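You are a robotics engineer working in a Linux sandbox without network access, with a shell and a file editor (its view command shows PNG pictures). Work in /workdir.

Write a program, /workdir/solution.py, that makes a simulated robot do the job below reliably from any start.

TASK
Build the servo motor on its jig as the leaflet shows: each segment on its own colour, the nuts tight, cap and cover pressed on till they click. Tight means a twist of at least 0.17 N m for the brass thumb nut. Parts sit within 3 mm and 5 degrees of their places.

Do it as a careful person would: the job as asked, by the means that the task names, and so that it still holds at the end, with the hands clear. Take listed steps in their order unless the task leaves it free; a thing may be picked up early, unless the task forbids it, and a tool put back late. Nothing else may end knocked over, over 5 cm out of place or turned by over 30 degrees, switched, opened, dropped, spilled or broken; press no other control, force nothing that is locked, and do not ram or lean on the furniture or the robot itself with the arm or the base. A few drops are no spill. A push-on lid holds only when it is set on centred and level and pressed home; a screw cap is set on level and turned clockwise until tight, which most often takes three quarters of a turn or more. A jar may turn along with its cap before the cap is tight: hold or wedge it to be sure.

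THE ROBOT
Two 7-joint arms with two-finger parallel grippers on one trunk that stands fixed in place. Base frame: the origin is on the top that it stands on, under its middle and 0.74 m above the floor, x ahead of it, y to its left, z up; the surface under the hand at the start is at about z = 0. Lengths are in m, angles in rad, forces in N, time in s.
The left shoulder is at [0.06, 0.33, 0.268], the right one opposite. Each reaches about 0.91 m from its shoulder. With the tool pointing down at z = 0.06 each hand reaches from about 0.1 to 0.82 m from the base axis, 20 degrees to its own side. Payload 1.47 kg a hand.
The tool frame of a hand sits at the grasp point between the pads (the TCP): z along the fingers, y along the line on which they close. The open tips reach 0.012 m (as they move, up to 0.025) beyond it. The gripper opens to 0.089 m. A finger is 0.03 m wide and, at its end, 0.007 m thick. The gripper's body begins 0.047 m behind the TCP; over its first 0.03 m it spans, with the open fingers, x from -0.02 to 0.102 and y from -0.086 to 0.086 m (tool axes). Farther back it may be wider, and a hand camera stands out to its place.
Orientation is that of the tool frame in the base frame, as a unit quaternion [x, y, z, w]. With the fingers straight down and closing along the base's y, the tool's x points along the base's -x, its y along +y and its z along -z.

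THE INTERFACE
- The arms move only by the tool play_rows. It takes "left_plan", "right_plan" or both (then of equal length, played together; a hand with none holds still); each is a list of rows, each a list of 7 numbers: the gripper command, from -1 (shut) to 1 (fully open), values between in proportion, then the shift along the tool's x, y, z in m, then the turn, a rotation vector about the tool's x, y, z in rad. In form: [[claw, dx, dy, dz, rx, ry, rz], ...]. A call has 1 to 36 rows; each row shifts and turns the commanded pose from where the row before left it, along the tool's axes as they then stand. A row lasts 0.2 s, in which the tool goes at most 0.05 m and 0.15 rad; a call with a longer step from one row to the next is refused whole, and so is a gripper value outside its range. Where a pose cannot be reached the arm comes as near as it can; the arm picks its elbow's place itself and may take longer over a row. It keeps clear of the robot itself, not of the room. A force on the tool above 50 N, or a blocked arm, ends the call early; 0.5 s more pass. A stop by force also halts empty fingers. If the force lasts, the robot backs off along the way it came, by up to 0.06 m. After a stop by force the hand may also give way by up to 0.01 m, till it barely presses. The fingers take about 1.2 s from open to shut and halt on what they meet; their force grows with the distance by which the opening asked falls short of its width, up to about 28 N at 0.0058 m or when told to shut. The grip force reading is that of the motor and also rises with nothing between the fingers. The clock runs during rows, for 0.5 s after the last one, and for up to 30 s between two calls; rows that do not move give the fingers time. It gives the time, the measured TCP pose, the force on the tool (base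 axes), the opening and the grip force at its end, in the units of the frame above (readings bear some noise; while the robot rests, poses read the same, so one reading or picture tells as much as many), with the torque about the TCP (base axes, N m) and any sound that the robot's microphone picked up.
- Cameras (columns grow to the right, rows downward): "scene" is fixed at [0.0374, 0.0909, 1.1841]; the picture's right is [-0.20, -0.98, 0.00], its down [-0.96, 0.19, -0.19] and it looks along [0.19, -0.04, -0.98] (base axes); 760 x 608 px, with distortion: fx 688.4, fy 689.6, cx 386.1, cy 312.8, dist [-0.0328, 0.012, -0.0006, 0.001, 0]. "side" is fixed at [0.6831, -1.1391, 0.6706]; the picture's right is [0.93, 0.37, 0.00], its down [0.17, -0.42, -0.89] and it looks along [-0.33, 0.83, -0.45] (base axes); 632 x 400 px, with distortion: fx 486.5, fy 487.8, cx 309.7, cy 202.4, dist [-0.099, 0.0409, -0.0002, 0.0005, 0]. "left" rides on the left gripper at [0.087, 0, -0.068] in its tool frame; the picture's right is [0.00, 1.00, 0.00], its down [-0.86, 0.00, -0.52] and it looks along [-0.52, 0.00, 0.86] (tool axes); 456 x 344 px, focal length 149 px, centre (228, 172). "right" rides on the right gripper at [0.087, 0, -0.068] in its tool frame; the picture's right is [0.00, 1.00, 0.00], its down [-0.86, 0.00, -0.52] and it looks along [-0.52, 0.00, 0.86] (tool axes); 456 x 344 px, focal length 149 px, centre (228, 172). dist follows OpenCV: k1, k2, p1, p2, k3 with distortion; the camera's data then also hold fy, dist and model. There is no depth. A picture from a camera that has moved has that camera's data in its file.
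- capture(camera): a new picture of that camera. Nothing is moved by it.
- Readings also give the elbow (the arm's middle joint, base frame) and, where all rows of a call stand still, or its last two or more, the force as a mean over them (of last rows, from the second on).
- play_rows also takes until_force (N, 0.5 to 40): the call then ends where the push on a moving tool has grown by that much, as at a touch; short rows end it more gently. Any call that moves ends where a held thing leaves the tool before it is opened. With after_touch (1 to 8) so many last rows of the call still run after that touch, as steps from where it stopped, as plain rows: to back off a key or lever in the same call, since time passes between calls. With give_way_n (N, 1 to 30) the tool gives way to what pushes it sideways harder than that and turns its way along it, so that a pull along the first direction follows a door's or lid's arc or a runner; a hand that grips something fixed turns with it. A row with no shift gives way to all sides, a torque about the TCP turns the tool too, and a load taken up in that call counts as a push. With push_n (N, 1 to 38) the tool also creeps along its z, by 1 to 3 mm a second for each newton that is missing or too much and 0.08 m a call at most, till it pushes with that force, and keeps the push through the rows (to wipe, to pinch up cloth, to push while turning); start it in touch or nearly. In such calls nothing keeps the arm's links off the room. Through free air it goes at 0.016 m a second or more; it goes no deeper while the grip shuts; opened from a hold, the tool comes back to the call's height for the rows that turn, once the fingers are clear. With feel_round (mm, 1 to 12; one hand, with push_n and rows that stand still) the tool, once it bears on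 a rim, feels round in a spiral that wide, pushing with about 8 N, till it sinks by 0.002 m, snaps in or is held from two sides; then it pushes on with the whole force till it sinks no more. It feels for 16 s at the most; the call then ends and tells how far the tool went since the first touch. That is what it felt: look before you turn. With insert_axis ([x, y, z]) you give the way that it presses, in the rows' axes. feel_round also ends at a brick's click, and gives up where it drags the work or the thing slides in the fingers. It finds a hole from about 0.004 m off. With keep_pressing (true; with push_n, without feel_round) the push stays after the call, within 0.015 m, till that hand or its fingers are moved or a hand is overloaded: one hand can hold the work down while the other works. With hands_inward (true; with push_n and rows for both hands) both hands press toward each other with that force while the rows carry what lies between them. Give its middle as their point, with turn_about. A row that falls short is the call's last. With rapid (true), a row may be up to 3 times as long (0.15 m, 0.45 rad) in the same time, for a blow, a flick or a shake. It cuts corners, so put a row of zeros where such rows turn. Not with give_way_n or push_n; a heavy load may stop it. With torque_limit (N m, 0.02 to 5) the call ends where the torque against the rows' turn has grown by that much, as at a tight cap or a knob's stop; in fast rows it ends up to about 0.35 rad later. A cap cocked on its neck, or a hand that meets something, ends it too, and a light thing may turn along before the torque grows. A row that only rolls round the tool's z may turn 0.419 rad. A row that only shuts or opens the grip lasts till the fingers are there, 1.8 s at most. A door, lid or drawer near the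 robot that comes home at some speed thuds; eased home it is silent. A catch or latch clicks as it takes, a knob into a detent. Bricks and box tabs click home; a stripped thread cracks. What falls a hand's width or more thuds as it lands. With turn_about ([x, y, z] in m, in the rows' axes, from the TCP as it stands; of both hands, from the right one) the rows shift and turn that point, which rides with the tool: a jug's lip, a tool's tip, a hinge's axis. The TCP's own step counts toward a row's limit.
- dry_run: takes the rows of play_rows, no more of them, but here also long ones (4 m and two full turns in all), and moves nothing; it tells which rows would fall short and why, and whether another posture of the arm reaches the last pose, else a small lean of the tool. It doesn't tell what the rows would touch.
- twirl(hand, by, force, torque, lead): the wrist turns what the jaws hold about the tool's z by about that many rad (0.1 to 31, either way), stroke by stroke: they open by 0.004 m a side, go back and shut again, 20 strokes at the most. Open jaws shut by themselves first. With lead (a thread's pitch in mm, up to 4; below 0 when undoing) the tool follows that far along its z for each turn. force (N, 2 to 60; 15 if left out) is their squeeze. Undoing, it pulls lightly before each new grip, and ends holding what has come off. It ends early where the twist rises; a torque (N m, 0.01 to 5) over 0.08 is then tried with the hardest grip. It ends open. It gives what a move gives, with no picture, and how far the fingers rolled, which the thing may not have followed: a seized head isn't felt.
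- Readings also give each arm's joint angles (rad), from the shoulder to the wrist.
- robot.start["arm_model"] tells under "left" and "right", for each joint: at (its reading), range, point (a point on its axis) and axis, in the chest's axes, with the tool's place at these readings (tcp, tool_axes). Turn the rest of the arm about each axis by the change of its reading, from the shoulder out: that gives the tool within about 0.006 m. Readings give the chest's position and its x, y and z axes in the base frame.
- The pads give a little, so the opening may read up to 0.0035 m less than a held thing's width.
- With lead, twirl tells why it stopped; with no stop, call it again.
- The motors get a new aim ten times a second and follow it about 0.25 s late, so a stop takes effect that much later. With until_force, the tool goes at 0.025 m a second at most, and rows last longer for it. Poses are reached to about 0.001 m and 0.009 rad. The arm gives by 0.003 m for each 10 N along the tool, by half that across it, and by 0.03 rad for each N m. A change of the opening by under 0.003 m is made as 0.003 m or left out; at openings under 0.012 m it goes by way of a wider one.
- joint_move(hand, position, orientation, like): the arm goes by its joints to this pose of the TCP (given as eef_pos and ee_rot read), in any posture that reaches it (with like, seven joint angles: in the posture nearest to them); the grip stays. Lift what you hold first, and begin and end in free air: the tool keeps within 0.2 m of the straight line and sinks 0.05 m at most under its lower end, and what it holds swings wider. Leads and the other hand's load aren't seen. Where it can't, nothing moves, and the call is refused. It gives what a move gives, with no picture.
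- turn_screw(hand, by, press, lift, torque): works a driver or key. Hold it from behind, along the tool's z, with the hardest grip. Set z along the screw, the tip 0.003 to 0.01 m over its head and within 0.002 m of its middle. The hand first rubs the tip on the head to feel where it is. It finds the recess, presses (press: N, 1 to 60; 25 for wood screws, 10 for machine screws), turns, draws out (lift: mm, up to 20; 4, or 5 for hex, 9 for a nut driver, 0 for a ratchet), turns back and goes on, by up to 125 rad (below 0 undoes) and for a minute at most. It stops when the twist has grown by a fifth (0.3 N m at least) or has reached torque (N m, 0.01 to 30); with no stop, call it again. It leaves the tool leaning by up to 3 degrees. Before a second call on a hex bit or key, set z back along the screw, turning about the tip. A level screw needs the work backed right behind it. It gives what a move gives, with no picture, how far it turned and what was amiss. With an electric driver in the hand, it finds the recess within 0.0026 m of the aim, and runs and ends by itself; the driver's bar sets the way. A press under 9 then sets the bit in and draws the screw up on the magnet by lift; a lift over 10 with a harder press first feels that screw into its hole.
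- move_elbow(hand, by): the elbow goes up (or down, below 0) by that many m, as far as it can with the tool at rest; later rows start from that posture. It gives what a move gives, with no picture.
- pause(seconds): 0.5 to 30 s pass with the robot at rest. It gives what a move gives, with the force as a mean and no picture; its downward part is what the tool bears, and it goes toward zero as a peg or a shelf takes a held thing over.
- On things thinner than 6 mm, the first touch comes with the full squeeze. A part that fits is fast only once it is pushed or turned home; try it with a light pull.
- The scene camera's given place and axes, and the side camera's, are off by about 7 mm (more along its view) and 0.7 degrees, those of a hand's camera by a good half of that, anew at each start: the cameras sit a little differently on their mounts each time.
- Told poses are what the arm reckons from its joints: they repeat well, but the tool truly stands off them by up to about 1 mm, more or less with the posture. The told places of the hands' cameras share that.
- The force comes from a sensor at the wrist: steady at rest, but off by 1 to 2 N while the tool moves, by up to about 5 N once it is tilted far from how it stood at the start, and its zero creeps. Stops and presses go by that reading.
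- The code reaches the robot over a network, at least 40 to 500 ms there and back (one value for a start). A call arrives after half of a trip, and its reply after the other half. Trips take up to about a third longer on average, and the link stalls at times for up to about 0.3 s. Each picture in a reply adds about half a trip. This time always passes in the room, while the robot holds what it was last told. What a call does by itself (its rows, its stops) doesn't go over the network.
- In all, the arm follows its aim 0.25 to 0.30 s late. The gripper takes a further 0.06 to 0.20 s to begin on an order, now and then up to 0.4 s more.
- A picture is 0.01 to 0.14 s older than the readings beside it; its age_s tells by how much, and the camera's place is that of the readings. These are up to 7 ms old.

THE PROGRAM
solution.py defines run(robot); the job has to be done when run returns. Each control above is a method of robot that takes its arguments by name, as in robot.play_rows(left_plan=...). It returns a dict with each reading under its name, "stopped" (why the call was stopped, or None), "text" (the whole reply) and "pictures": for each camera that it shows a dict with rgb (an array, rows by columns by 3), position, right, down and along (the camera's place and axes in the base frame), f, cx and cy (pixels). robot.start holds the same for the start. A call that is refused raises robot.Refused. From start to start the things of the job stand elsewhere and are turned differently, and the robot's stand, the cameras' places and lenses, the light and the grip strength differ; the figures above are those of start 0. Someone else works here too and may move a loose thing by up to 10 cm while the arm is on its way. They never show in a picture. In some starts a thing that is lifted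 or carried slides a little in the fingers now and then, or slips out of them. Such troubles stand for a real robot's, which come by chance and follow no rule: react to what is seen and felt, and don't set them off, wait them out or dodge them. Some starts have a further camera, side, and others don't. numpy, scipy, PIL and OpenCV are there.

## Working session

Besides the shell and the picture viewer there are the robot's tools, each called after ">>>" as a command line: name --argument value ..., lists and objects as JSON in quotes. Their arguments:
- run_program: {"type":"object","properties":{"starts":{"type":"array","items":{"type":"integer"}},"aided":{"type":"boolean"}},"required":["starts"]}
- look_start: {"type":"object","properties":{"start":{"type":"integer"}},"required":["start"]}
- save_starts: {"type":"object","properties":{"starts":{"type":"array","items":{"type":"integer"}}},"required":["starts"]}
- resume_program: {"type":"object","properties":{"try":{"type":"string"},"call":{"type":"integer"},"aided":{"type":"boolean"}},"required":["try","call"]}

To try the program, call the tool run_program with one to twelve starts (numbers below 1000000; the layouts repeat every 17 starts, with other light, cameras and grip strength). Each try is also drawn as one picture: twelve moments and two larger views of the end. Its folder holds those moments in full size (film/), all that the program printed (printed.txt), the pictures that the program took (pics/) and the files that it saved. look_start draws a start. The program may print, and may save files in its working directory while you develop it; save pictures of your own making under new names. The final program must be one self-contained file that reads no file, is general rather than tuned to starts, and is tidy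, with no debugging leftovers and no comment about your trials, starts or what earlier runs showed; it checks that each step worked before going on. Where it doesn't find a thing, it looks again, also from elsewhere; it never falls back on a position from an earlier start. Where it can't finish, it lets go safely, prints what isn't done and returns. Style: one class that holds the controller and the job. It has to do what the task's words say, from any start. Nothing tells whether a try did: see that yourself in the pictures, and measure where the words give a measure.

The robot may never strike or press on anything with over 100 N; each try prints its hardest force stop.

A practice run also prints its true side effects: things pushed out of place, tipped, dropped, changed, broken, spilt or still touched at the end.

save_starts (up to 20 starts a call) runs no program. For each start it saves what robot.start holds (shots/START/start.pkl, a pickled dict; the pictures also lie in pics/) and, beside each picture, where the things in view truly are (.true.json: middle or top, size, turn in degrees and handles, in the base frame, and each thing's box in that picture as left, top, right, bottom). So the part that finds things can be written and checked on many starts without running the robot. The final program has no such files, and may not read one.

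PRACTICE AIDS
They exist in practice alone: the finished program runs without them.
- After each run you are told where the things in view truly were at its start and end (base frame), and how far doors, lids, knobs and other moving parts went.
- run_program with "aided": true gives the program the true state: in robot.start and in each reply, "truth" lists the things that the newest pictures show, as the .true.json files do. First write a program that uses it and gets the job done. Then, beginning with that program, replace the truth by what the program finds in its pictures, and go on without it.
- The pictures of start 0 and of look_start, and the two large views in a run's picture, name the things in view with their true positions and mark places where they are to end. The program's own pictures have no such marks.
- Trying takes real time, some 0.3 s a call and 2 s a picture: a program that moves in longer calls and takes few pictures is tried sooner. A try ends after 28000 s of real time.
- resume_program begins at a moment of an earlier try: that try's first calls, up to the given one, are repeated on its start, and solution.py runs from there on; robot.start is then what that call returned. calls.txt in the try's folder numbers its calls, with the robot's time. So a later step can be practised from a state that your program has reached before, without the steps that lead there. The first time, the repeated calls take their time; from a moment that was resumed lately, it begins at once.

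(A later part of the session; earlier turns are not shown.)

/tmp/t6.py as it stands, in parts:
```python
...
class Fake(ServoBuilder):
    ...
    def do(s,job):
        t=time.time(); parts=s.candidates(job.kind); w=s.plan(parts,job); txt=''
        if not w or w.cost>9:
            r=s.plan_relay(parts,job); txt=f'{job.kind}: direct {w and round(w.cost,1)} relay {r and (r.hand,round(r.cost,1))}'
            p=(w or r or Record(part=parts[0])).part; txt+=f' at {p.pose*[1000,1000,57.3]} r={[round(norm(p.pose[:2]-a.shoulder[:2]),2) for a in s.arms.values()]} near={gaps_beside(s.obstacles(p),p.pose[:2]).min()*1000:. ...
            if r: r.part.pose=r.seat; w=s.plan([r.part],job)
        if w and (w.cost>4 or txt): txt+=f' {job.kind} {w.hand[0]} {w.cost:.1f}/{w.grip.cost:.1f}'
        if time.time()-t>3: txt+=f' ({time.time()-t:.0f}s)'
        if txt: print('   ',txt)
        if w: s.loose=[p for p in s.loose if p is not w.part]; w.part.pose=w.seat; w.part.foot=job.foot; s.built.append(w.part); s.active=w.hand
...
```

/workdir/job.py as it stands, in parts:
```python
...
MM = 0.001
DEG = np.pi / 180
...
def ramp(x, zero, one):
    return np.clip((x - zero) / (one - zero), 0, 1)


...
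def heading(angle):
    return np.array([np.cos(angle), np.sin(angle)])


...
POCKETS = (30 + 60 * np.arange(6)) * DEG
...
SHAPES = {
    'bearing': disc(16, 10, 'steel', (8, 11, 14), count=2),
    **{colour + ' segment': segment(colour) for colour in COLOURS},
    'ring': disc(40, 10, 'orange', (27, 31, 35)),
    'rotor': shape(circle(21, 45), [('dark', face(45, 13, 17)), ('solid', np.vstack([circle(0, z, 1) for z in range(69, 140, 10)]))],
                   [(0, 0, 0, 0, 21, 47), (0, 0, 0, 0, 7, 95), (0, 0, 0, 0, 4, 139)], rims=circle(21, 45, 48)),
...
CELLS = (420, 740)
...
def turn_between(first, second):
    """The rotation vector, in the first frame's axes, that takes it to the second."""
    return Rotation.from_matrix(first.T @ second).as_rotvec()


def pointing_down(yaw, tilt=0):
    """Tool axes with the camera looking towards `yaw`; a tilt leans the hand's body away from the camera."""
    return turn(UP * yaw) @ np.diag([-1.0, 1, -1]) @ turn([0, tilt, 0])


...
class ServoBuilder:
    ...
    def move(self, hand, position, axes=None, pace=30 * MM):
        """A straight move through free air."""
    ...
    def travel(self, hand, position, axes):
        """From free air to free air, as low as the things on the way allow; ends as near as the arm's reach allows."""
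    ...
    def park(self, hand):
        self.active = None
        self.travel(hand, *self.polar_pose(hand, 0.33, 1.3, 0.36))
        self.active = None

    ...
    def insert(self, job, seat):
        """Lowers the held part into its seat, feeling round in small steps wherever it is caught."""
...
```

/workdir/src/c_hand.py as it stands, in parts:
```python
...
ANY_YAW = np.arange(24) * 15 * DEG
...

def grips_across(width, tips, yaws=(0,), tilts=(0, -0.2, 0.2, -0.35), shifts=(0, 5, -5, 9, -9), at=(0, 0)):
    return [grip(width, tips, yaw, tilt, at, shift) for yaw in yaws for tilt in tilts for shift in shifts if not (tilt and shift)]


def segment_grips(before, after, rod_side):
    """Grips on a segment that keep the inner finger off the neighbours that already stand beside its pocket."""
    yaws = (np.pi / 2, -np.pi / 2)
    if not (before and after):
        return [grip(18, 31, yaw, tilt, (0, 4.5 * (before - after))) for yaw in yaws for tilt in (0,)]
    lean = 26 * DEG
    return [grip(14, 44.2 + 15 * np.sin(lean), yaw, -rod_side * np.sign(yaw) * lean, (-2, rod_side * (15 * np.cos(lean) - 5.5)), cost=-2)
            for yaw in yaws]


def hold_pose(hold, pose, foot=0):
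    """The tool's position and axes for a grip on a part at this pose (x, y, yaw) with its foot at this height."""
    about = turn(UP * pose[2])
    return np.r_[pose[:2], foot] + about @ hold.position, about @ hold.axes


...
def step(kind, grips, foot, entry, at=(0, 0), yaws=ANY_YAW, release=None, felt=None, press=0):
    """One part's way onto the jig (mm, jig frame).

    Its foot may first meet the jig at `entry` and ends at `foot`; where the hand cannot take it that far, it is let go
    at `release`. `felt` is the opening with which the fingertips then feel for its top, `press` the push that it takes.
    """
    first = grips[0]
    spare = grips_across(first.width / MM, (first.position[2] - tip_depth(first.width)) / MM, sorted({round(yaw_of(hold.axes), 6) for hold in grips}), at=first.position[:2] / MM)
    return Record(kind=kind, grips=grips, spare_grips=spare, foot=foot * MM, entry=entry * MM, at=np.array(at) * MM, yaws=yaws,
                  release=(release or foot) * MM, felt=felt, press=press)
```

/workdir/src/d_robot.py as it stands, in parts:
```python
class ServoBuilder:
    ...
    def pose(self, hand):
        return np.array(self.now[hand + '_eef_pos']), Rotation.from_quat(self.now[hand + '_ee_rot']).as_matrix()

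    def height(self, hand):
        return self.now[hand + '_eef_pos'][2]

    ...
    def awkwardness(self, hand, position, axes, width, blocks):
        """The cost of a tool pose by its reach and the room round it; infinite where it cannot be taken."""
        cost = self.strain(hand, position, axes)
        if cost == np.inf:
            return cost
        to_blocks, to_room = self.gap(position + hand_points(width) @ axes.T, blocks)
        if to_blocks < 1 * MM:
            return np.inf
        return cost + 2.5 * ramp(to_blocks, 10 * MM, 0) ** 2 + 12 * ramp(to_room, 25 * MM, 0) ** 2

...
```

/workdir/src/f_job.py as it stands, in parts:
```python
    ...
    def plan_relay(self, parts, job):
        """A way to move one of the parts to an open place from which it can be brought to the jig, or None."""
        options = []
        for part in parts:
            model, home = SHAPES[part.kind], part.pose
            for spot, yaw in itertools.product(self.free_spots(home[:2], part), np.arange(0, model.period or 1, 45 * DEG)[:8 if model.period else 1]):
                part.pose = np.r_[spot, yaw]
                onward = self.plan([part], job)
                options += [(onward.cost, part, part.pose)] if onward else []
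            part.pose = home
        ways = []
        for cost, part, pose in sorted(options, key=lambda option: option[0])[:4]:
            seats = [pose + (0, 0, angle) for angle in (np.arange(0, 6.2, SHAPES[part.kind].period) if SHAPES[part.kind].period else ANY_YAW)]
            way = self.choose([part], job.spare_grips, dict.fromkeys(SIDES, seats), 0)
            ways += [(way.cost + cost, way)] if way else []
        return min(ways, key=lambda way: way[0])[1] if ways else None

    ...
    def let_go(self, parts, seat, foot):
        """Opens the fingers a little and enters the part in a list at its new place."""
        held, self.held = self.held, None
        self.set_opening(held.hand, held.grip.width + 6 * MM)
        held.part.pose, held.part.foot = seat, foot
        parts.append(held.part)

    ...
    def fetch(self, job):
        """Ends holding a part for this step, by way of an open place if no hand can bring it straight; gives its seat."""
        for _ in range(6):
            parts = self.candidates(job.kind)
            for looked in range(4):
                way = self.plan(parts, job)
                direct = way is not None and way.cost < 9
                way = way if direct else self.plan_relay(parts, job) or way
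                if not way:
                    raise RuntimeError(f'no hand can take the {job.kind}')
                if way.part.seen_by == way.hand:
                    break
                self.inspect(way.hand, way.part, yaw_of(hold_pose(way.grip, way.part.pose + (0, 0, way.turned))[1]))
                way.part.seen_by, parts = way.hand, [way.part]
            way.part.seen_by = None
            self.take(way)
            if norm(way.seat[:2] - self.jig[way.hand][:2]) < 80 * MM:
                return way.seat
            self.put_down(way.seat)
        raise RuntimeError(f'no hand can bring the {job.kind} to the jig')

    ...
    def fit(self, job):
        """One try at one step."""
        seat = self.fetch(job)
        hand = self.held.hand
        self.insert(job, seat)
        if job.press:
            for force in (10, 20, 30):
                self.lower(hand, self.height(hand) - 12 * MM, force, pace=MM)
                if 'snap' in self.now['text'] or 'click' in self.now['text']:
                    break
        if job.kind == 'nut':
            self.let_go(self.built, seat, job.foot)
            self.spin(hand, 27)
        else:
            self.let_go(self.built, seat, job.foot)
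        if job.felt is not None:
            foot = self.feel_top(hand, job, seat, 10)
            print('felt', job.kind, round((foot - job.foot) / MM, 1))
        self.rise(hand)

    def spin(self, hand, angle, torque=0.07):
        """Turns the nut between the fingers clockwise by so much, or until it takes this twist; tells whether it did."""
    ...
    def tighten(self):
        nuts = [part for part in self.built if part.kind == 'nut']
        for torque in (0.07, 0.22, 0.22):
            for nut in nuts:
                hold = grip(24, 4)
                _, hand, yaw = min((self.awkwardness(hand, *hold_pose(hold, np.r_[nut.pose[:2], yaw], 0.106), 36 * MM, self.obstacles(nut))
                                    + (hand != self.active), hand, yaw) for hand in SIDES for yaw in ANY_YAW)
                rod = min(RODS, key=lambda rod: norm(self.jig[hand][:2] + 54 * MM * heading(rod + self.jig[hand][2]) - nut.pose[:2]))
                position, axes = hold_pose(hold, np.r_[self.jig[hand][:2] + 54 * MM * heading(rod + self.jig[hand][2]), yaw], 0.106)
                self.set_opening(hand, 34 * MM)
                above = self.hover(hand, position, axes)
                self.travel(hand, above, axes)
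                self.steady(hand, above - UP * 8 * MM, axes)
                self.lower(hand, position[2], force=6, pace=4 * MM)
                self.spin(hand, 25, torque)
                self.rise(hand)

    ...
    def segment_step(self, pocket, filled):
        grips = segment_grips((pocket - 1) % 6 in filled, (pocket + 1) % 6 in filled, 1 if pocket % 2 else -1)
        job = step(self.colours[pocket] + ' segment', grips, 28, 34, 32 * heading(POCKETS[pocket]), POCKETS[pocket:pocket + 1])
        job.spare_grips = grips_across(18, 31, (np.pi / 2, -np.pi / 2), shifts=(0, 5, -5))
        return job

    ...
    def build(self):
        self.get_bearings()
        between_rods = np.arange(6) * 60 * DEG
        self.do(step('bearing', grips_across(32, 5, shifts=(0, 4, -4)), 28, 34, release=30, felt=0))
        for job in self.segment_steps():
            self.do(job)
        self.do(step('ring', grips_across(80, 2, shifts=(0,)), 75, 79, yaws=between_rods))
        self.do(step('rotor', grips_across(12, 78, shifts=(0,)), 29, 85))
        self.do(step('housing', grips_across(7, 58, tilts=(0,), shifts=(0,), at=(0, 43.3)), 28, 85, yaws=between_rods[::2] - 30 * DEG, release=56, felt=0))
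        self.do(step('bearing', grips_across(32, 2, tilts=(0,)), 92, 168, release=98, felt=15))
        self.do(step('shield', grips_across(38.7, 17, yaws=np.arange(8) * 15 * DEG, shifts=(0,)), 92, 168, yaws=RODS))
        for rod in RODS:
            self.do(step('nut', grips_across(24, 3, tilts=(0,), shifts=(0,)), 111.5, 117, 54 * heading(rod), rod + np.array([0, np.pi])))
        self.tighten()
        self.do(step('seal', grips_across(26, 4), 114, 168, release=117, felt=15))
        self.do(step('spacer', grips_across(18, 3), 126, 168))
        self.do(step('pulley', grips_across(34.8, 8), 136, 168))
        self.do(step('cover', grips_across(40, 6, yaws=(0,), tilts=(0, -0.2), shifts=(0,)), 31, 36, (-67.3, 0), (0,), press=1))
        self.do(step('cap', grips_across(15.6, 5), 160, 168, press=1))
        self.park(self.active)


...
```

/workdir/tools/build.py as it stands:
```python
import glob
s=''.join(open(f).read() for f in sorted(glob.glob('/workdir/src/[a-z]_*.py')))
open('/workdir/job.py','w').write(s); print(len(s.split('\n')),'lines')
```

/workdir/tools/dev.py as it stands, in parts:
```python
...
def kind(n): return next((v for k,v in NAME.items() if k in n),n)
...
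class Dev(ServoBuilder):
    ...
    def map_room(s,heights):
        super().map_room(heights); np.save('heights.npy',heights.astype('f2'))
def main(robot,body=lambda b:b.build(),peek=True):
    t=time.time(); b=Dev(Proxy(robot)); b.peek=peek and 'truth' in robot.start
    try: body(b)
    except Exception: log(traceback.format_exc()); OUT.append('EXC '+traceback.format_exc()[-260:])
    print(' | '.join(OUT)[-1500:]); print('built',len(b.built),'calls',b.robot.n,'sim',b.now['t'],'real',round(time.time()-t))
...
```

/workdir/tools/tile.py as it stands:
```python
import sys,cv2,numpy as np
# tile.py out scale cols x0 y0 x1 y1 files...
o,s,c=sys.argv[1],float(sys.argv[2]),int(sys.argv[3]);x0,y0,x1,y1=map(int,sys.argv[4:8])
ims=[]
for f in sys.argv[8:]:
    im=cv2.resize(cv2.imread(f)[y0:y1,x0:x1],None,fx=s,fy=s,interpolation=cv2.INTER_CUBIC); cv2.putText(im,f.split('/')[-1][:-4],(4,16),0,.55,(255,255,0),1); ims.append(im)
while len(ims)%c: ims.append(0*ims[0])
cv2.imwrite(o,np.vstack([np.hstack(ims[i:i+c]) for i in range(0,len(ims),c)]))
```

```bash
cd /workdir && python3 - <<'E'
s=open('/workdir/src/c_hand.py').read()
i=s.index("    first = grips[0]"); j=s.index("    return Record(kind=kind, grips")
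s=s[:i]+s[j:]
s=s.replace("spare_grips=spare, ","")
s=s.replace("""def hold_pose(""","""def bench_grips(kind):
    \"\"\"All the ways to hold a part that is only being moved about the bench.\"\"\"
    tilts, both_ways = (0, -0.2, 0.2, -0.35, 0.35, -0.5), np.array([-90, 90]) * DEG
    if kind.endswith('segment'):
        return grips_across(18, 31, both_ways, tilts, (0, 5, -5)) + grips_across(14, 44.5, both_ways, (0,), (0, 5, -5), (-2, 0))
    if kind == 'cover':
        return grips_across(40, 4, (0, np.pi), tilts) + grips_across(34, 4, both_ways, tilts)
    if kind == 'housing':
        return grips_across(7, 56, (0,), tilts, (0,), (0, 43.3)) + grips_across(7, 56, (0,), tilts, (0,), (0, -43.3))
    if kind == 'shield':
        return grips_across(38.7, 17, ANY_YAW[:8], tilts[:4], (0,))
    return grips_across(12, 78, (0,), tilts, (0,)) if kind == 'rotor' else grips_across(2 * SHAPES[kind].radius / MM, 3, (0,), tilts)


def hold_pose(""")
s=s.replace("shifts=(0, 5, -5, 9, -9)","shifts=(0, 5, -5, 10, -10)")
s=s.replace("for yaw in yaws for tilt in (0,)]","for yaw in yaws for tilt in (0,)]")
open('/workdir/src/c_hand.py','w').write(s)
s=open('/workdir/src/d_robot.py').read()
s=s.replace("""        if to_blocks < 1 * MM:
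            return np.inf
        return cost + 2.5 * ramp(to_blocks, 10 * MM, 0) ** 2 + 12 * ramp(to_room, 25 * MM, 0) ** 2""","""        if to_blocks < -6 * MM:
            return np.inf
        return cost + 2.5 * ramp(to_blocks, 10 * MM, 0) ** 2 + 60 * ramp(to_blocks, 1.5 * MM, -6 * MM) + 12 * ramp(to_room, 25 * MM, 0) ** 2""")
open('/workdir/src/d_robot.py','w').write(s)
s=open('/workdir/src/f_job.py').read()
s=s.replace("job.spare_grips, dict","bench_grips(part.kind), dict")
s=s.replace("""        job = step(self.colours[pocket] + ' segment', grips, 28, 34, 32 * heading(POCKETS[pocket]), POCKETS[pocket:pocket + 1])
        job.spare_grips = grips_across(18, 31, (np.pi / 2, -np.pi / 2), shifts=(0, 5, -5))
        return job""","""        return step(self.colours[pocket] + ' segment', grips, 28, 34, 32 * heading(POCKETS[pocket]), POCKETS[pocket:pocket + 1])""")
s=s.replace("grips_across(32, 2, tilts=(0,)), 92","grips_across(32, 2), 92").replace("grips_across(24, 3, tilts=(0,), shifts=(0,))","grips_across(24, 3)")
s=s.replace("""        if job.kind == 'nut':
            self.let_go(self.built, seat, job.foot)
            self.spin(hand, 27)
        else:
            self.let_go(self.built, seat, job.foot)
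""","""        self.let_go(self.built, seat, job.foot)
""")
s=s.replace("for torque in (0.07, 0.22, 0.22):","for angle, torque in ((28, 0.07), (25, 0.22), (6, 0.22)):").replace("self.spin(hand, 25, torque)","self.spin(hand, angle, torque)")
s=s.replace("""np.r_[nut.pose[:2], yaw], 0.106)""","""np.r_[nut.pose[:2], yaw], nut.foot)""").replace("self.jig[hand][2]), yaw], 0.106)","self.jig[hand][2]), yaw], nut.foot)")
s=s.replace("""                self.spin(hand, angle, torque)
""","""                self.spin(hand, angle, torque)
                nut.foot = max(0.105, self.height(hand) - hold.position[2])
""")
s=s.replace("""                direct = way is not None and way.cost < 9
                way = way if direct else self.plan_relay(parts, job) or way
""","""                if not way or way.cost > 7:
                    ways = [way for way in (way, self.plan_relay(parts, job)) if way]
                    way = min(ways, key=lambda way: way.cost, default=None)
""")
s=s.replace("""            ways += [(way.cost + cost, way)] if way else []
        return min(ways, key=lambda way: way[0])[1] if ways else None""","""            if way:
                way.cost += cost + 3
                ways.append(way)
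        return min(ways, key=lambda way: way.cost, default=None)""")
open('/workdir/src/f_job.py','w').write(s)
s=open('/tmp/t6.py').read()
s=s.replace("w.cost>9","w.cost>7").replace("if r: r.part.pose","if r and (not w or r.cost<w.cost): r.part.pose")
open('/tmp/t6.py','w').write(s)
E
python3 tools/build.py; python3 /tmp/t6.py 2>&1 | sed 's/np.float64//g' | head -120
```

```text
1116 lines
layout 0
    green segment: direct 21.0 relay ('left', (11.1)) at [441.5  -6.  330. ] r=[0.51, 0.5] near=26 room=[ 88.8 103.1 126.1] green segment l 0.9/0.0
2.1656012535095215
[-0.5, -0.2, 0.0, 2.34, -0.0, 1.0, -0.0] [0. 0. 0.]
[-0.5, -0.2, 0.0, 2.34, 0.0, 1.0, 0.0] [-0. -0.  0.]
layout 1
layout 2
    cover: direct 9.8 relay ('right', (5.4)) at [203.5 244.   -4.9] r=[0.17, 0.59] near=99 room=[109.9 109.9 109.9] cover r 1.3/0.0
layout 3
layout 4
    cover: direct 10.0 relay ('right', (6.2)) at [140.  -42.    7.3] r=[0.38, 0.3] near=65 room=[ 97.6 136.4 136.4] cover r 2.0/0.0
layout 5
layout 6
layout 7
    cover: direct None relay ('right', (6.4)) at [ 96.5 -14.   64.9] r=[0.35, 0.32] near=43 room=[43.5 92.9 92.9] cover l 1.4/0.0
layout 8
    green segment: direct 10.8 relay ('right', (5.6)) at [441.5  45.5  17.2] r=[0.48, 0.54] near=23 room=[ 77.4 100.3 134.3] green segment l 0.2/0.0
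    red segment: direct 8.0 relay ('left', (11.1)) at [517.5 320.5 296.8] r=[0.46, 0.8] near=85 room=[60.2 62.3 68.1] red segment l 8.0/0.3
layout 9
    green segment: direct None relay ('right', (5.7)) at [137.5  36.5  18.2] r=[0.3, 0.37] near=52 room=[ 88.2 103.1 106. ] green segment r 0.9/0.0
layout 10
    green segment: direct 37.1 relay ('right', (3.4)) at [ 196.  -114.    -9.6] r=[0.46, 0.26] near=8 room=[188.8 221.4 228. ] green segment r 0.1/0.0
layout 11
    red segment: direct None relay ('left', (14.2)) at [594.5 239.5 273.2] r=[0.54, 0.78] near=273 room=[59.8 60.2 60.2] red segment r 1.9/0.3
    cover: direct None relay ('left', (7.3)) at [ 91.5 235.5  17.5] r=[0.1, 0.57] near=32 room=[39.7 40.1 40.1] cover r 1.2/0.0
layout 12
    nut: direct 12.1 relay ('left', (15.1)) at [ 430.5 -102.5    0. ] r=[0.57, 0.43] near=21 room=[ 77.4 100.3 126.1] nut l 12.1/0.8
layout 13
    yellow segment: direct 9.6 relay ('left', (4.7)) at [ 439.5 -137.   285. ] r=[0.6, 0.43] near=31 room=[ 77.4  97.4 120.3] yellow segment l 0.1/0.0
layout 14
    red segment: direct 11.4 relay ('right', (17.0)) at [ 93.5  16.5 168.2] r=[0.32, 0.35] near=40 room=[28.7 31.5 56.2] red segment r 11.4/0.3
layout 15
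    yellow segment: direct 26.7 relay ('left', (5.2)) at [243.5 402.  270. ] r=[0.2, 0.75] near=124 room=[143.5 226.3 258.9] yellow segment l 1.0/0.0
layout 16
    yellow segment: direct 13.2 relay ('left', (6.8)) at [578.  141.5 153.2] r=[0.55, 0.7] near=115 room=[49.9 49.9 49.9] yellow segment r 0.9/0.0
    yellow segment: direct 14.6 relay ('left', (7.8)) at [175.  347.5 113.6] r=[0.12, 0.69] near=48 room=[60.2 62.8 66.9] yellow segment l 0.1/0.0
```

>>> run_program --starts '[1]' --aided true

```text
start 1: the program ran to its end; ended at 421 s after 370 calls; force stops 3, the hardest at 50 N; side effects: none; picture: runs/030_start1/film.png
truly, at the start (base frame, m): motor bearing middle [0.415, 0.511, 0.005], turned 90.0 degrees; motor bearing middle [0.149, 0.433, 0.005], turned 52.0 degrees; yellow stator segment middle [0.256, 0.605, 0.026], turned -27.0 degrees; green stator segment middle [0.319, 0.46, 0.026], turned -93.0 degrees; red stator segment middle [0.386, 0.264, 0.026], turned -166.0 degrees; yellow stator segment middle [0.258, 0.251, 0.026], turned 132.0 degrees; green stator segment middle [0.341, 0.56, 0.026], turned 105.0 degrees; red stator segment middle [0.308, 0.315, 0.026], turned -146.0 degrees; orange bus ring middle [0.583, 0.515, 0.005], turned -129.0 degrees; blue stator housing middle [0.121, -0.12, 0.034], turned -114.0 degrees; servo rotor middle [0.274, -0.052, 0.07], turned -87.0 degrees; front shield middle [0.571, -0.186, 0.014], turned -148.0 degrees; brown lip seal middle [0.247, -0.371, 0.005], turned 78.0 degrees; black shaft spacer middle [0.241, 0.089, 0.005], turned 29.0 degrees; toothed pulley middle [0.365, -0.288, 0.011], turned -151.0 degrees; brass thumb nut middle [0.433, 0.058, 0.007], turned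 83.0 degrees
truly, at the end (base frame, m): motor bearing middle [0.373, -0.146, 0.005], turned -60.0 degrees; motor bearing middle [0.149, 0.433, 0.005], turned 52.0 degrees; yellow stator segment middle [0.256, 0.605, 0.026], turned -27.0 degrees; green stator segment middle [0.319, 0.46, 0.026], turned -93.0 degrees; red stator segment middle [0.386, 0.264, 0.026], turned -166.0 degrees; yellow stator segment middle [0.258, 0.251, 0.026], turned 132.0 degrees; green stator segment middle [0.341, 0.56, 0.026], turned 105.0 degrees; red stator segment middle [0.308, 0.315, 0.026], turned -146.0 degrees; orange bus ring middle [0.583, 0.515, 0.005], turned -129.0 degrees; blue stator housing middle [0.121, -0.12, 0.034], turned -114.0 degrees; servo rotor middle [0.274, -0.052, 0.07], turned -87.0 degrees; front shield middle [0.571, -0.186, 0.014], turned -148.0 degrees; brown lip seal middle [0.247, -0.371, 0.005], turned 78.0 degrees; black shaft spacer middle [0.241, 0.089, 0.005], turned 29.0 degrees; toothed pulley middle [0.365, -0.288, 0.011], turned -151.0 degrees; brass thumb nut middle [0.433, 0.058, 0.007], turned 83.0 degrees
bearing: the bearing does not go into its place | [put down bearing] | bearing: the bearing is no longer where it was seen | bearing: the bearing does not go into its place | [put down bearing] | bearing: the bearing is no longer where it was seen | EXC 0, felt=0))
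    ~~~~~~~^^^^^^^^^^^^^^^^^^^^^^^^^^^^^^^^^^^^^^^^^^^^^^^^^^^^^^^^^^^^^^^^^^^^^^^^^^^^^^^^^^^^^
  File "/workdir/job.py", line 1075, in do
    raise RuntimeError(f'the {job.kind} could not be fitted')
RuntimeError: the bearing could not be fitted

built 0 calls 370 sim 420.8 real 327
```

```bash
cd /workdir/runs/030_start1; grep -n "##" log.txt | cut -c1-260; sed -n '68,125p' log.txt | cut -c1-190; grep -n "limit" log.txt | cut -c1-220
```

```text
71:## jig {'right': array([339.2, 150.2,  -0.2]), 'left': array([340.3, 150.6,  -0.2])} {'left': array([-1.2,  1.7,  3.1,  4.1,  4. ,  2. ]), 'right': array([-1.2, -0.3,  4.5,  3. , -3.6, -0.2])} ('red', 'yellow', 'green', 'red', 'yellow', 'green') 21 parts
72:## ==== STEP bearing call 70
76:## inspect bearing left shift [ 0.7 -0.1] err [0.2 0.4]  0
77:## take bearing left cost 2.2 gripcost 0.0 seat [340.3 150.6  89.8]
94:## lifted bearing inhand err [-1.  -0.2 -0.1] tilt 0
104:## over bearing inhand err [-0.3  0.3 -0.2] tilt 0
202:## bearing: the bearing does not go into its place
213:## over bearing inhand err [-0.8 -0.4  0.1] tilt 0
218:## ==== STEP bearing call 209
222:## inspect bearing left shift [0. 0.] err [ 0. -0.]  0
223:## bearing: the bearing is no longer where it was seen
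224:## ==== STEP bearing call 212
244:## inspect bearing left shift [2.1 1.6] err [0.1 1.6]  0
245:## take bearing left cost 2.2 gripcost 0.0 seat [340.3 150.6  89.8]
262:## lifted bearing inhand err [ 1.3 -0.2 -0.1] tilt 0
272:## over bearing inhand err [ 0.6 -0.   0.3] tilt 0
370:## bearing: the bearing does not go into its place
381:## over bearing inhand err [ 1.1 -0.8  0.3] tilt 0
386:## ==== STEP bearing call 367
390:## inspect bearing left shift [0. 0.] err [-1.  2.]  0
391:## bearing: the bearing is no longer where it was seen
68 capture left
69 t=97 joint l [339.1  92.  181.3] y=-93 w=88.9 F=[-0.4, 0.0, 0.3]  [0.7, -0.3, 0.0, 2.5, 0.0, 1.0, 2.2] 
70 capture left
## jig {'right': array([339.2, 150.2,  -0.2]), 'left': array([340.3, 150.6,  -0.2])} {'left': array([-1.2,  1.7,  3.1,  4.1,  4. ,  2. ]), 'right': array([-1.2, -0.3,  4.5,  3. , -3.6, -0.2]
## ==== STEP bearing call 70
71 t=122 joint l [339.5 468.  181.4] y=-150 w=88.9 F=[-0.7, 0.0, -0.1]  [-0.5, -0.5, -0.0, 2.6, -0.0, 1.0, 0.1] 
72 t=124 play_ l [338.4 467.6  64.4] y=-150 w=88.9 F=[-0.5, -0.1, -0.2]   
73 capture left
## inspect bearing left shift [ 0.7 -0.1] err [0.2 0.4]  0
## take bearing left cost 2.2 gripcost 0.0 seat [340.3 150.6  89.8]
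74 t=126 play_ l [338.6 467.5  64.8] y=-150 w=42.6 F=[-0.7, 0.1, 0.2]   
75 t=127 joint l [415.2 511.9  65.3] y=-150 w=42.6 F=[-0.8, 0.1, -0.1]  [-0.4, 0.1, -0.0, 2.5, 0.0, 0.6, 0.0] 
76 t=128 play_ l [415.7 510.9  53.4] y=-150 w=42.6 F=[-1.0, 0.0, -0.5]   
77 t=129 play_ l [415.3 511.8  48.4] y=-150 w=42.6 F=[-0.4, 0.6, 0.2]   
78 t=130 play_ l [414.9 510.6  47. ] y=-150 w=42.6 F=[-0.7, 0.2, -0.2]   
79 t=130 play_ l [415.3 512.   47.1] y=-150 w=42.6 F=[-0.9, 0.7, 0.1]   
80 t=131 play_ l [414.8 510.7  44.9] y=-150 w=42.6 F=[-0.8, -0.1, 0.2]   
81 t=132 play_ l [414.8 511.6  32. ] y=-150 w=42.6 F=[-0.7, 0.4, 0.1] {'until_force': 6}  
82 t=133 play_ l [414.9 511.7  30.6] y=-150 w=42.6 F=[-0.7, 0.2, 0.2]   
83 t=134 play_ l [416.  510.9  30.5] y=-150 w=42.6 F=[-0.5, 0.1, -0.2]   
84 t=135 play_ l [414.9 511.9  29.7] y=-150 w=42.6 F=[-0.5, 0.1, 0.1]   
85 t=136 play_ l [415.4 510.9  29.6] y=-150 w=42.6 F=[-0.2, -0.1, -0.1]   
86 t=137 play_ l [415.5 510.7  29.6] y=-150 w=31.9 F=[-0.2, -0.1, 0.0]   
87 t=138 play_ l [414.9 510.8  35.7] y=-150 w=31.9 F=[-0.4, 0.4, -0.3]   
88 t=139 play_ l [414.9 511.3  53.5] y=-150 w=31.9 F=[-0.9, 0.0, -0.4]   
89 capture left
## lifted bearing inhand err [-1.  -0.2 -0.1] tilt 0
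90 t=141 play_ l [414.5 510.9 161.2] y=-150 w=31.9 F=[-0.8, 0.2, -0.2]   
91 t=143 joint l [340.4 150.2 161.9] y=90 w=31.9 F=[-0.2, 0.2, -0.3]  [0.6, -0.4, 0.0, 2.6, 0.0, 0.9, -1.0] 
92 t=143 play_ l [339.9 151.7 136.3] y=90 w=31.9 F=[-0.6, 0.1, -0.3]   
93 t=144 play_ l [340.6 149.8 134. ] y=90 w=31.9 F=[-1.4, 0.2, -0.3]   
94 t=145 play_ l [340.4 150.6 131.9] y=90 w=31.9 F=[-0.8, 0.0, -0.1]   
95 t=146 play_ l [340.4 150.7 131.8] y=89 w=31.9 F=[-0.8, -0.1, -0.6]   
96 t=147 play_ l [340.5 151.  130.3] y=90 w=31.9 F=[-0.7, 0.1, -0.5]   
97 t=150 play_ l [340.4 150.9  82.4] y=90 w=31.9 F=[-0.6, 0.1, -0.1] {'until_force': 5}  row 14: TOUCH
98 capture left
## over bearing inhand err [-0.3  0.3 -0.2] tilt 0
99 t=151 play_ l [340.8 150.7  82.1] y=90 w=31.9 F=[-0.6, 0.0, 0.1] {'until_force': 4}  row 3: TOUCH
100 t=152 play_ l [340.3 150.7  85. ] y=90 w=31.9 F=[-0.7, -0.3, -0.5]   
101 t=153 play_ l [341.8 151.   84.8] y=90 w=31.9 F=[-0.6, 0.2, -0.5]   
102 t=154 play_ l [340.6 150.8  84.7] y=90 w=31.9 F=[-0.6, 0.0, -0.2]   
103 t=154 play_ l [340.8 150.7  84.5] y=90 w=31.9 F=[-1.4, 0.1, -0.3]   
104 t=155 play_ l [341.9 150.1  84.2] y=90 w=31.9 F=[-0.6, 0.0, -0.4]   
105 t=156 play_ l [341.8 150.   82.8] y=90 w=31.9 F=[-1.7, 0.6, 0.3] {'until_force': 4}  row 3: TOUCH
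106 t=157 play_ l [341.9 150.1  86.1] y=90 w=31.9 F=[-0.4, -0.3, -0.6]   
107 t=158 play_ l [339.8 152.   85.5] y=89 w=31.9 F=[-0.8, -0.1, -0.6]   
108 t=159 play_ l [341.4 151.3  86.5] y=90 w=31.9 F=[-0.4, -0.1, -0.4]   
109 t=160 play_ l [340.3 151.8  85. ] y=90 w=31.9 F=[-0.7, -0.1, -0.3]   
110 t=160 play_ l [341.  150.3  84.9] y=90 w=31.9 F=[-0.8, 0.3, -0.2]   
111 t=162 play_ l [340.3 151.4  82. ] y=90 w=31.9 F=[-0.7, 0.0, -0.7] {'until_force': 4}  row 4: TOUCH
112 t=162 play_ l [340.8 151.2  85.2] y=90 w=31.9 F=[-0.5, 0.0, -0.4]   
113 t=163 play_ l [339.8 151.8  85. ] y=90 w=31.9 F=[-0.5, 0.0, -0.3]   
114 t=164 play_ l [340.6 151.1  84.9] y=90 w=31.9 F=[-1.0, -0.2, 0.0]   
115 t=165 play_ l [338.9 151.7  84.6] y=89 w=31.9 F=[-0.6, 0.0, -0.3]   
116 t=166 play_ l [340.8 150.9  84.5] y=90 w=31.9 F=[-0.7, 0.2, -0.4]   
117 t=167 play_ l [340.1 151.5  81.8] y=90 w=31.9 F=[-1.6, 0.2, 0.4] {'until_force': 4}  row 4: TOUCH
118 t=168 play_ l [340.2 151.4  84.8] y=90 w=31.9 F=[-0.6, 0.3, -0.4]   
119 t=168 play_ l [339.3 150.1  84.5] y=90 w=31.9 F=[-0.8, 0.3, -0.2]   
147:141 t=188 play_ l [342.5 150.8  82.5] y=90 w=31.9 F=[-0.6, 0.1, -0.4] {'until_force': 4}  row 4: the force on the tool passed its limit at 50 N (the readings are from after the stop)
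309:293 t=351 play_ l [340.9 150.3  81.9] y=90 w=31.9 F=[-0.8, 0.3, -0.9] {'until_force': 4}  row 3: the force on the tool passed its limit at 50 N (the readings are from after the stop)
369:353 t=403 play_ l [340.9 149.5  81.7] y=90 w=31.9 F=[-0.4, 0.3, -1.0] {'until_force': 4}  row 4: the force on the tool passed its limit at 50 N (the readings are from after the stop)
```

```bash
cd /workdir/runs/030_start1; ls *look*png | tail -12; python3 ../../tools/tile.py ../../v/a.png 1.3 3 0 0 456 260 0073_look.png 0212_look.png 0098_over_bearing.png; cd /workdir; cat > solution.py <<'E'
import sys; sys.path.insert(0,'/workdir/tools')
import dev
from dev import *
def body(b):
    b.map_room(np.zeros(CELLS,'f4')); h='left'
    b.move(h,np.r_[b.pose(h)[0][:2],.36]); b.park('right')
    for P,yaw in (((.34,.15,.22),2.5),((.3,.6,.2),-2.5)):
        R=pointing_down(yaw); cmd=np.array(P); b.travel(h,cmd,R)
        def go(d,n=1,**k):
            nonlocal cmd
            d=np.array(d)*MM; cmd=cmd+d
            rows=[[1.0,*(R.T@d/n).tolist(),0,0,0]]*n
            b.now=b.robot.r.play_rows(left_plan=rows,**k); p,A=b.pose(h)
            print(d*1000,n,'err',np.round((p-cmd)*1000,2).tolist(),'rot',np.round(turn_between(R,A)*1000,1).tolist(),file=open('e.txt','a'))
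        go((0,0,0)); go((0,0,0),5)
        go((0,0,-20)); go((0,0,0),5)
        for i in range(4): go((0,0,-1))
        go((0,0,-6),4)
        for s in (.3,.3,.3,-.3,-.3,-.3,.6,-.6,1.2,-1.2): go((s,0,0))
        for s in (.3,.3,-.6,.6,-.6): go((0,s,-1))
        go((0,0,-10),5,until_force=5); go((0,0,3)); go((0,0,-3),2,until_force=5); go((0,0,3)); go((0,0,-3),2,until_force=5)
def run(robot): dev.main(robot,body)
E
```

```text
0061_look.png
0064_look.png
0066_look.png
0068_look.png
0070_look.png
0073_look.png
0212_look.png
0219_look.png
0222_look.png
0224_look.png
0231_look.png
0370_look.png
```

View /workdir/v/a.png

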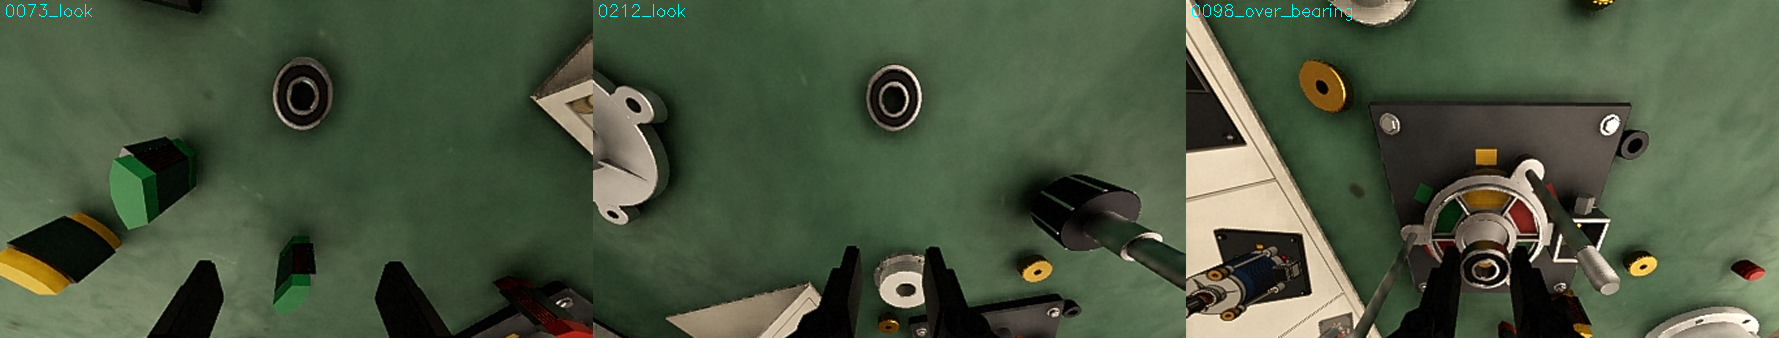

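>>> run_program --starts '[1]'

```text
start 1: the program ran to its end; ended at 71 s after 68 calls; force stops 0; side effects: none; picture: runs/031_start1/film.png
truly, at the start (base frame, m): motor bearing middle [0.415, 0.511, 0.005], turned 90.0 degrees; motor bearing middle [0.149, 0.433, 0.005], turned 52.0 degrees; yellow stator segment middle [0.256, 0.605, 0.026], turned -27.0 degrees; green stator segment middle [0.319, 0.46, 0.026], turned -93.0 degrees; red stator segment middle [0.386, 0.264, 0.026], turned -166.0 degrees; yellow stator segment middle [0.258, 0.251, 0.026], turned 132.0 degrees; green stator segment middle [0.341, 0.56, 0.026], turned 105.0 degrees; red stator segment middle [0.308, 0.315, 0.026], turned -146.0 degrees; orange bus ring middle [0.583, 0.515, 0.005], turned -129.0 degrees; blue stator housing middle [0.121, -0.12, 0.034], turned -114.0 degrees; servo rotor middle [0.274, -0.052, 0.07], turned -87.0 degrees; front shield middle [0.571, -0.186, 0.014], turned -148.0 degrees; brown lip seal middle [0.247, -0.371, 0.005], turned 78.0 degrees; black shaft spacer middle [0.241, 0.089, 0.005], turned 29.0 degrees; toothed pulley middle [0.365, -0.288, 0.011], turned -151.0 degrees; brass thumb nut middle [0.433, 0.058, 0.007], turned 83.0 degrees
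truly, at the end (base frame, m): motor bearing middle [0.415, 0.511, 0.005], turned 90.0 degrees; motor bearing middle [0.149, 0.433, 0.005], turned 52.0 degrees; yellow stator segment middle [0.256, 0.605, 0.026], turned -27.0 degrees; green stator segment middle [0.319, 0.46, 0.026], turned -93.0 degrees; red stator segment middle [0.386, 0.264, 0.026], turned -166.0 degrees; yellow stator segment middle [0.258, 0.251, 0.026], turned 132.0 degrees; green stator segment middle [0.341, 0.56, 0.026], turned 105.0 degrees; red stator segment middle [0.308, 0.315, 0.026], turned -146.0 degrees; orange bus ring middle [0.583, 0.515, 0.005], turned -129.0 degrees; blue stator housing middle [0.121, -0.12, 0.034], turned -114.0 degrees; servo rotor middle [0.274, -0.052, 0.07], turned -87.0 degrees; front shield middle [0.571, -0.186, 0.014], turned -148.0 degrees; brown lip seal middle [0.247, -0.371, 0.005], turned 78.0 degrees; black shaft spacer middle [0.241, 0.089, 0.005], turned 29.0 degrees; toothed pulley middle [0.365, -0.288, 0.011], turned -151.0 degrees; brass thumb nut middle [0.433, 0.058, 0.007], turned 83.0 degrees

built 0 calls 10 sim 71.1 real 40
```

```bash
cd /workdir/runs/031_start1; cat e.txt
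```

```text
[0. 0. 0.] 1 err [0.3, -0.4, 0.2] rot [0.0, 0.0, -2.5]
[0. 0. 0.] 5 err [0.3, -0.4, 0.2] rot [0.0, 0.0, -2.5]
[  0.   0. -20.] 1 err [0.4, -0.5, 0.1] rot [0.0, 0.0, -2.5]
[0. 0. 0.] 5 err [0.2, -0.4, 0.1] rot [0.0, 0.0, -2.5]
[ 0.  0. -1.] 1 err [0.2, -0.3, -0.2] rot [0.0, 0.0, -2.5]
[ 0.  0. -1.] 1 err [0.5, -0.3, -0.2] rot [0.0, 0.0, -2.5]
[ 0.  0. -1.] 1 err [0.3, -0.3, -0.5] rot [0.0, 0.0, -2.5]
[ 0.  0. -1.] 1 err [0.1, -0.2, -0.6] rot [0.0, 0.0, -2.5]
[ 0.  0. -6.] 4 err [0.1, -0.1, 0.1] rot [0.0, 0.0, -2.5]
[0.3 0.  0. ] 1 err [-0.1, -0.2, 0.3] rot [0.0, 0.0, -2.5]
[0.3 0.  0. ] 1 err [0.9, -0.1, 0.2] rot [0.0, 0.0, -2.5]
[0.3 0.  0. ] 1 err [0.5, -0.2, 0.2] rot [0.0, 0.0, -2.5]
[-0.3  0.   0. ] 1 err [0.8, -0.2, 0.2] rot [0.0, 0.0, -2.5]
[-0.3  0.   0. ] 1 err [1.1, -0.2, 0.2] rot [0.0, 0.0, -2.5]
[-0.3  0.   0. ] 1 err [0.1, -0.2, 0.3] rot [0.0, 0.0, -2.5]
[0.6 0.  0. ] 1 err [0.5, 0.0, 0.2] rot [0.0, 0.0, -2.5]
[-0.6  0.   0. ] 1 err [0.0, -0.3, 0.0] rot [0.0, 0.0, -2.5]
[1.2 0.  0. ] 1 err [0.1, -0.1, 0.2] rot [0.0, 0.0, -2.5]
[-1.2  0.   0. ] 1 err [0.0, -0.5, 0.1] rot [0.0, 0.0, -2.5]
[ 0.   0.3 -1. ] 1 err [0.1, -0.5, -0.1] rot [0.0, 0.0, -2.5]
[ 0.   0.3 -1. ] 1 err [-0.1, -0.3, -0.3] rot [0.0, 0.0, -2.5]
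[ 0.  -0.6 -1. ] 1 err [0.4, -0.5, -0.5] rot [0.0, 0.0, -2.5]
[ 0.   0.6 -1. ] 1 err [-0.1, 0.1, -0.4] rot [0.0, 0.0, -2.5]
[ 0.  -0.6 -1. ] 1 err [0.1, -0.4, 0.6] rot [0.0, 0.0, -2.5]
[  0.   0. -10.] 5 err [0.3, -0.6, 0.1] rot [0.0, 0.0, -2.5]
[0. 0. 3.] 1 err [0.5, -0.5, 0.2] rot [0.0, 0.0, -2.5]
[ 0.  0. -3.] 2 err [0.2, -0.4, -0.6] rot [0.0, 0.0, -2.5]
[0. 0. 3.] 1 err [0.2, -0.5, -0.2] rot [0.0, 0.0, -2.5]
[ 0.  0. -3.] 2 err [0.2, -0.7, -0.6] rot [0.0, 0.0, -2.5]
[0. 0. 0.] 1 err [0.0, -0.2, -0.1] rot [-1.9, -0.6, 0.6]
[0. 0. 0.] 5 err [0.0, -0.2, -0.1] rot [-1.9, -0.6, 0.6]
[  0.   0. -20.] 1 err [0.3, 0.0, 0.3] rot [-1.9, -0.6, 0.6]
[0. 0. 0.] 5 err [0.3, 0.0, 0.3] rot [-1.9, -0.6, 0.6]
[ 0.  0. -1.] 1 err [0.6, -0.3, 0.2] rot [-1.9, -0.6, 0.6]
[ 0.  0. -1.] 1 err [0.5, -0.1, 0.3] rot [-1.9, -0.6, 0.6]
[ 0.  0. -1.] 1 err [0.5, -0.1, -0.0] rot [-1.9, -0.6, 0.6]
[ 0.  0. -1.] 1 err [0.4, -0.2, -0.1] rot [-1.3, -2.5, 0.6]
[ 0.  0. -6.] 4 err [0.2, 0.2, 0.0] rot [-1.3, -2.5, 0.6]
[0.3 0.  0. ] 1 err [0.0, 0.2, 0.3] rot [-1.9, -0.6, 0.6]
[0.3 0.  0. ] 1 err [-0.4, 0.2, 0.3] rot [-1.9, -0.6, 0.6]
[0.3 0.  0. ] 1 err [-0.7, 0.2, 0.3] rot [-1.9, -0.6, 0.6]
[-0.3  0.   0. ] 1 err [-0.4, 0.2, 0.3] rot [-1.9, -0.6, 0.6]
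[-0.3  0.   0. ] 1 err [-0.1, 0.2, 0.3] rot [-1.9, -0.6, 0.6]
[-0.3  0.   0. ] 1 err [0.2, 0.2, 0.3] rot [-1.9, -0.6, 0.6]
[0.6 0.  0. ] 1 err [-0.4, 0.2, 0.3] rot [-1.9, -0.6, 0.6]
[-0.6  0.   0. ] 1 err [0.2, 0.2, 0.3] rot [-1.9, -0.6, 0.6]
[1.2 0.  0. ] 1 err [0.3, 0.6, 0.2] rot [-1.3, -2.5, 0.6]
[-1.2  0.   0. ] 1 err [0.2, 0.3, 0.2] rot [-1.9, -0.6, 0.6]
[ 0.   0.3 -1. ] 1 err [0.1, -0.1, 0.2] rot [-1.9, -0.6, 0.6]
[ 0.   0.3 -1. ] 1 err [-0.2, 0.4, 0.0] rot [-1.3, -2.5, 0.6]
[ 0.  -0.6 -1. ] 1 err [0.3, 0.0, -0.2] rot [-1.9, -0.6, 0.6]
[ 0.   0.6 -1. ] 1 err [-0.2, 0.4, -0.4] rot [-1.3, -2.5, 0.6]
[ 0.  -0.6 -1. ] 1 err [0.1, 0.1, 0.6] rot [-1.9, -0.6, 0.6]
[  0.   0. -10.] 5 err [0.1, -0.1, -0.4] rot [-1.3, -2.5, 0.6]
[0. 0. 3.] 1 err [0.5, 0.2, 0.0] rot [-1.9, -0.6, 0.6]
[ 0.  0. -3.] 2 err [0.2, 0.0, -0.3] rot [-1.3, -2.5, 0.6]
[0. 0. 3.] 1 err [0.4, 0.1, 0.0] rot [-1.9, -0.6, 0.6]
[ 0.  0. -3.] 2 err [0.3, -0.2, 0.3] rot [-1.3, -2.5, 0.6]
```

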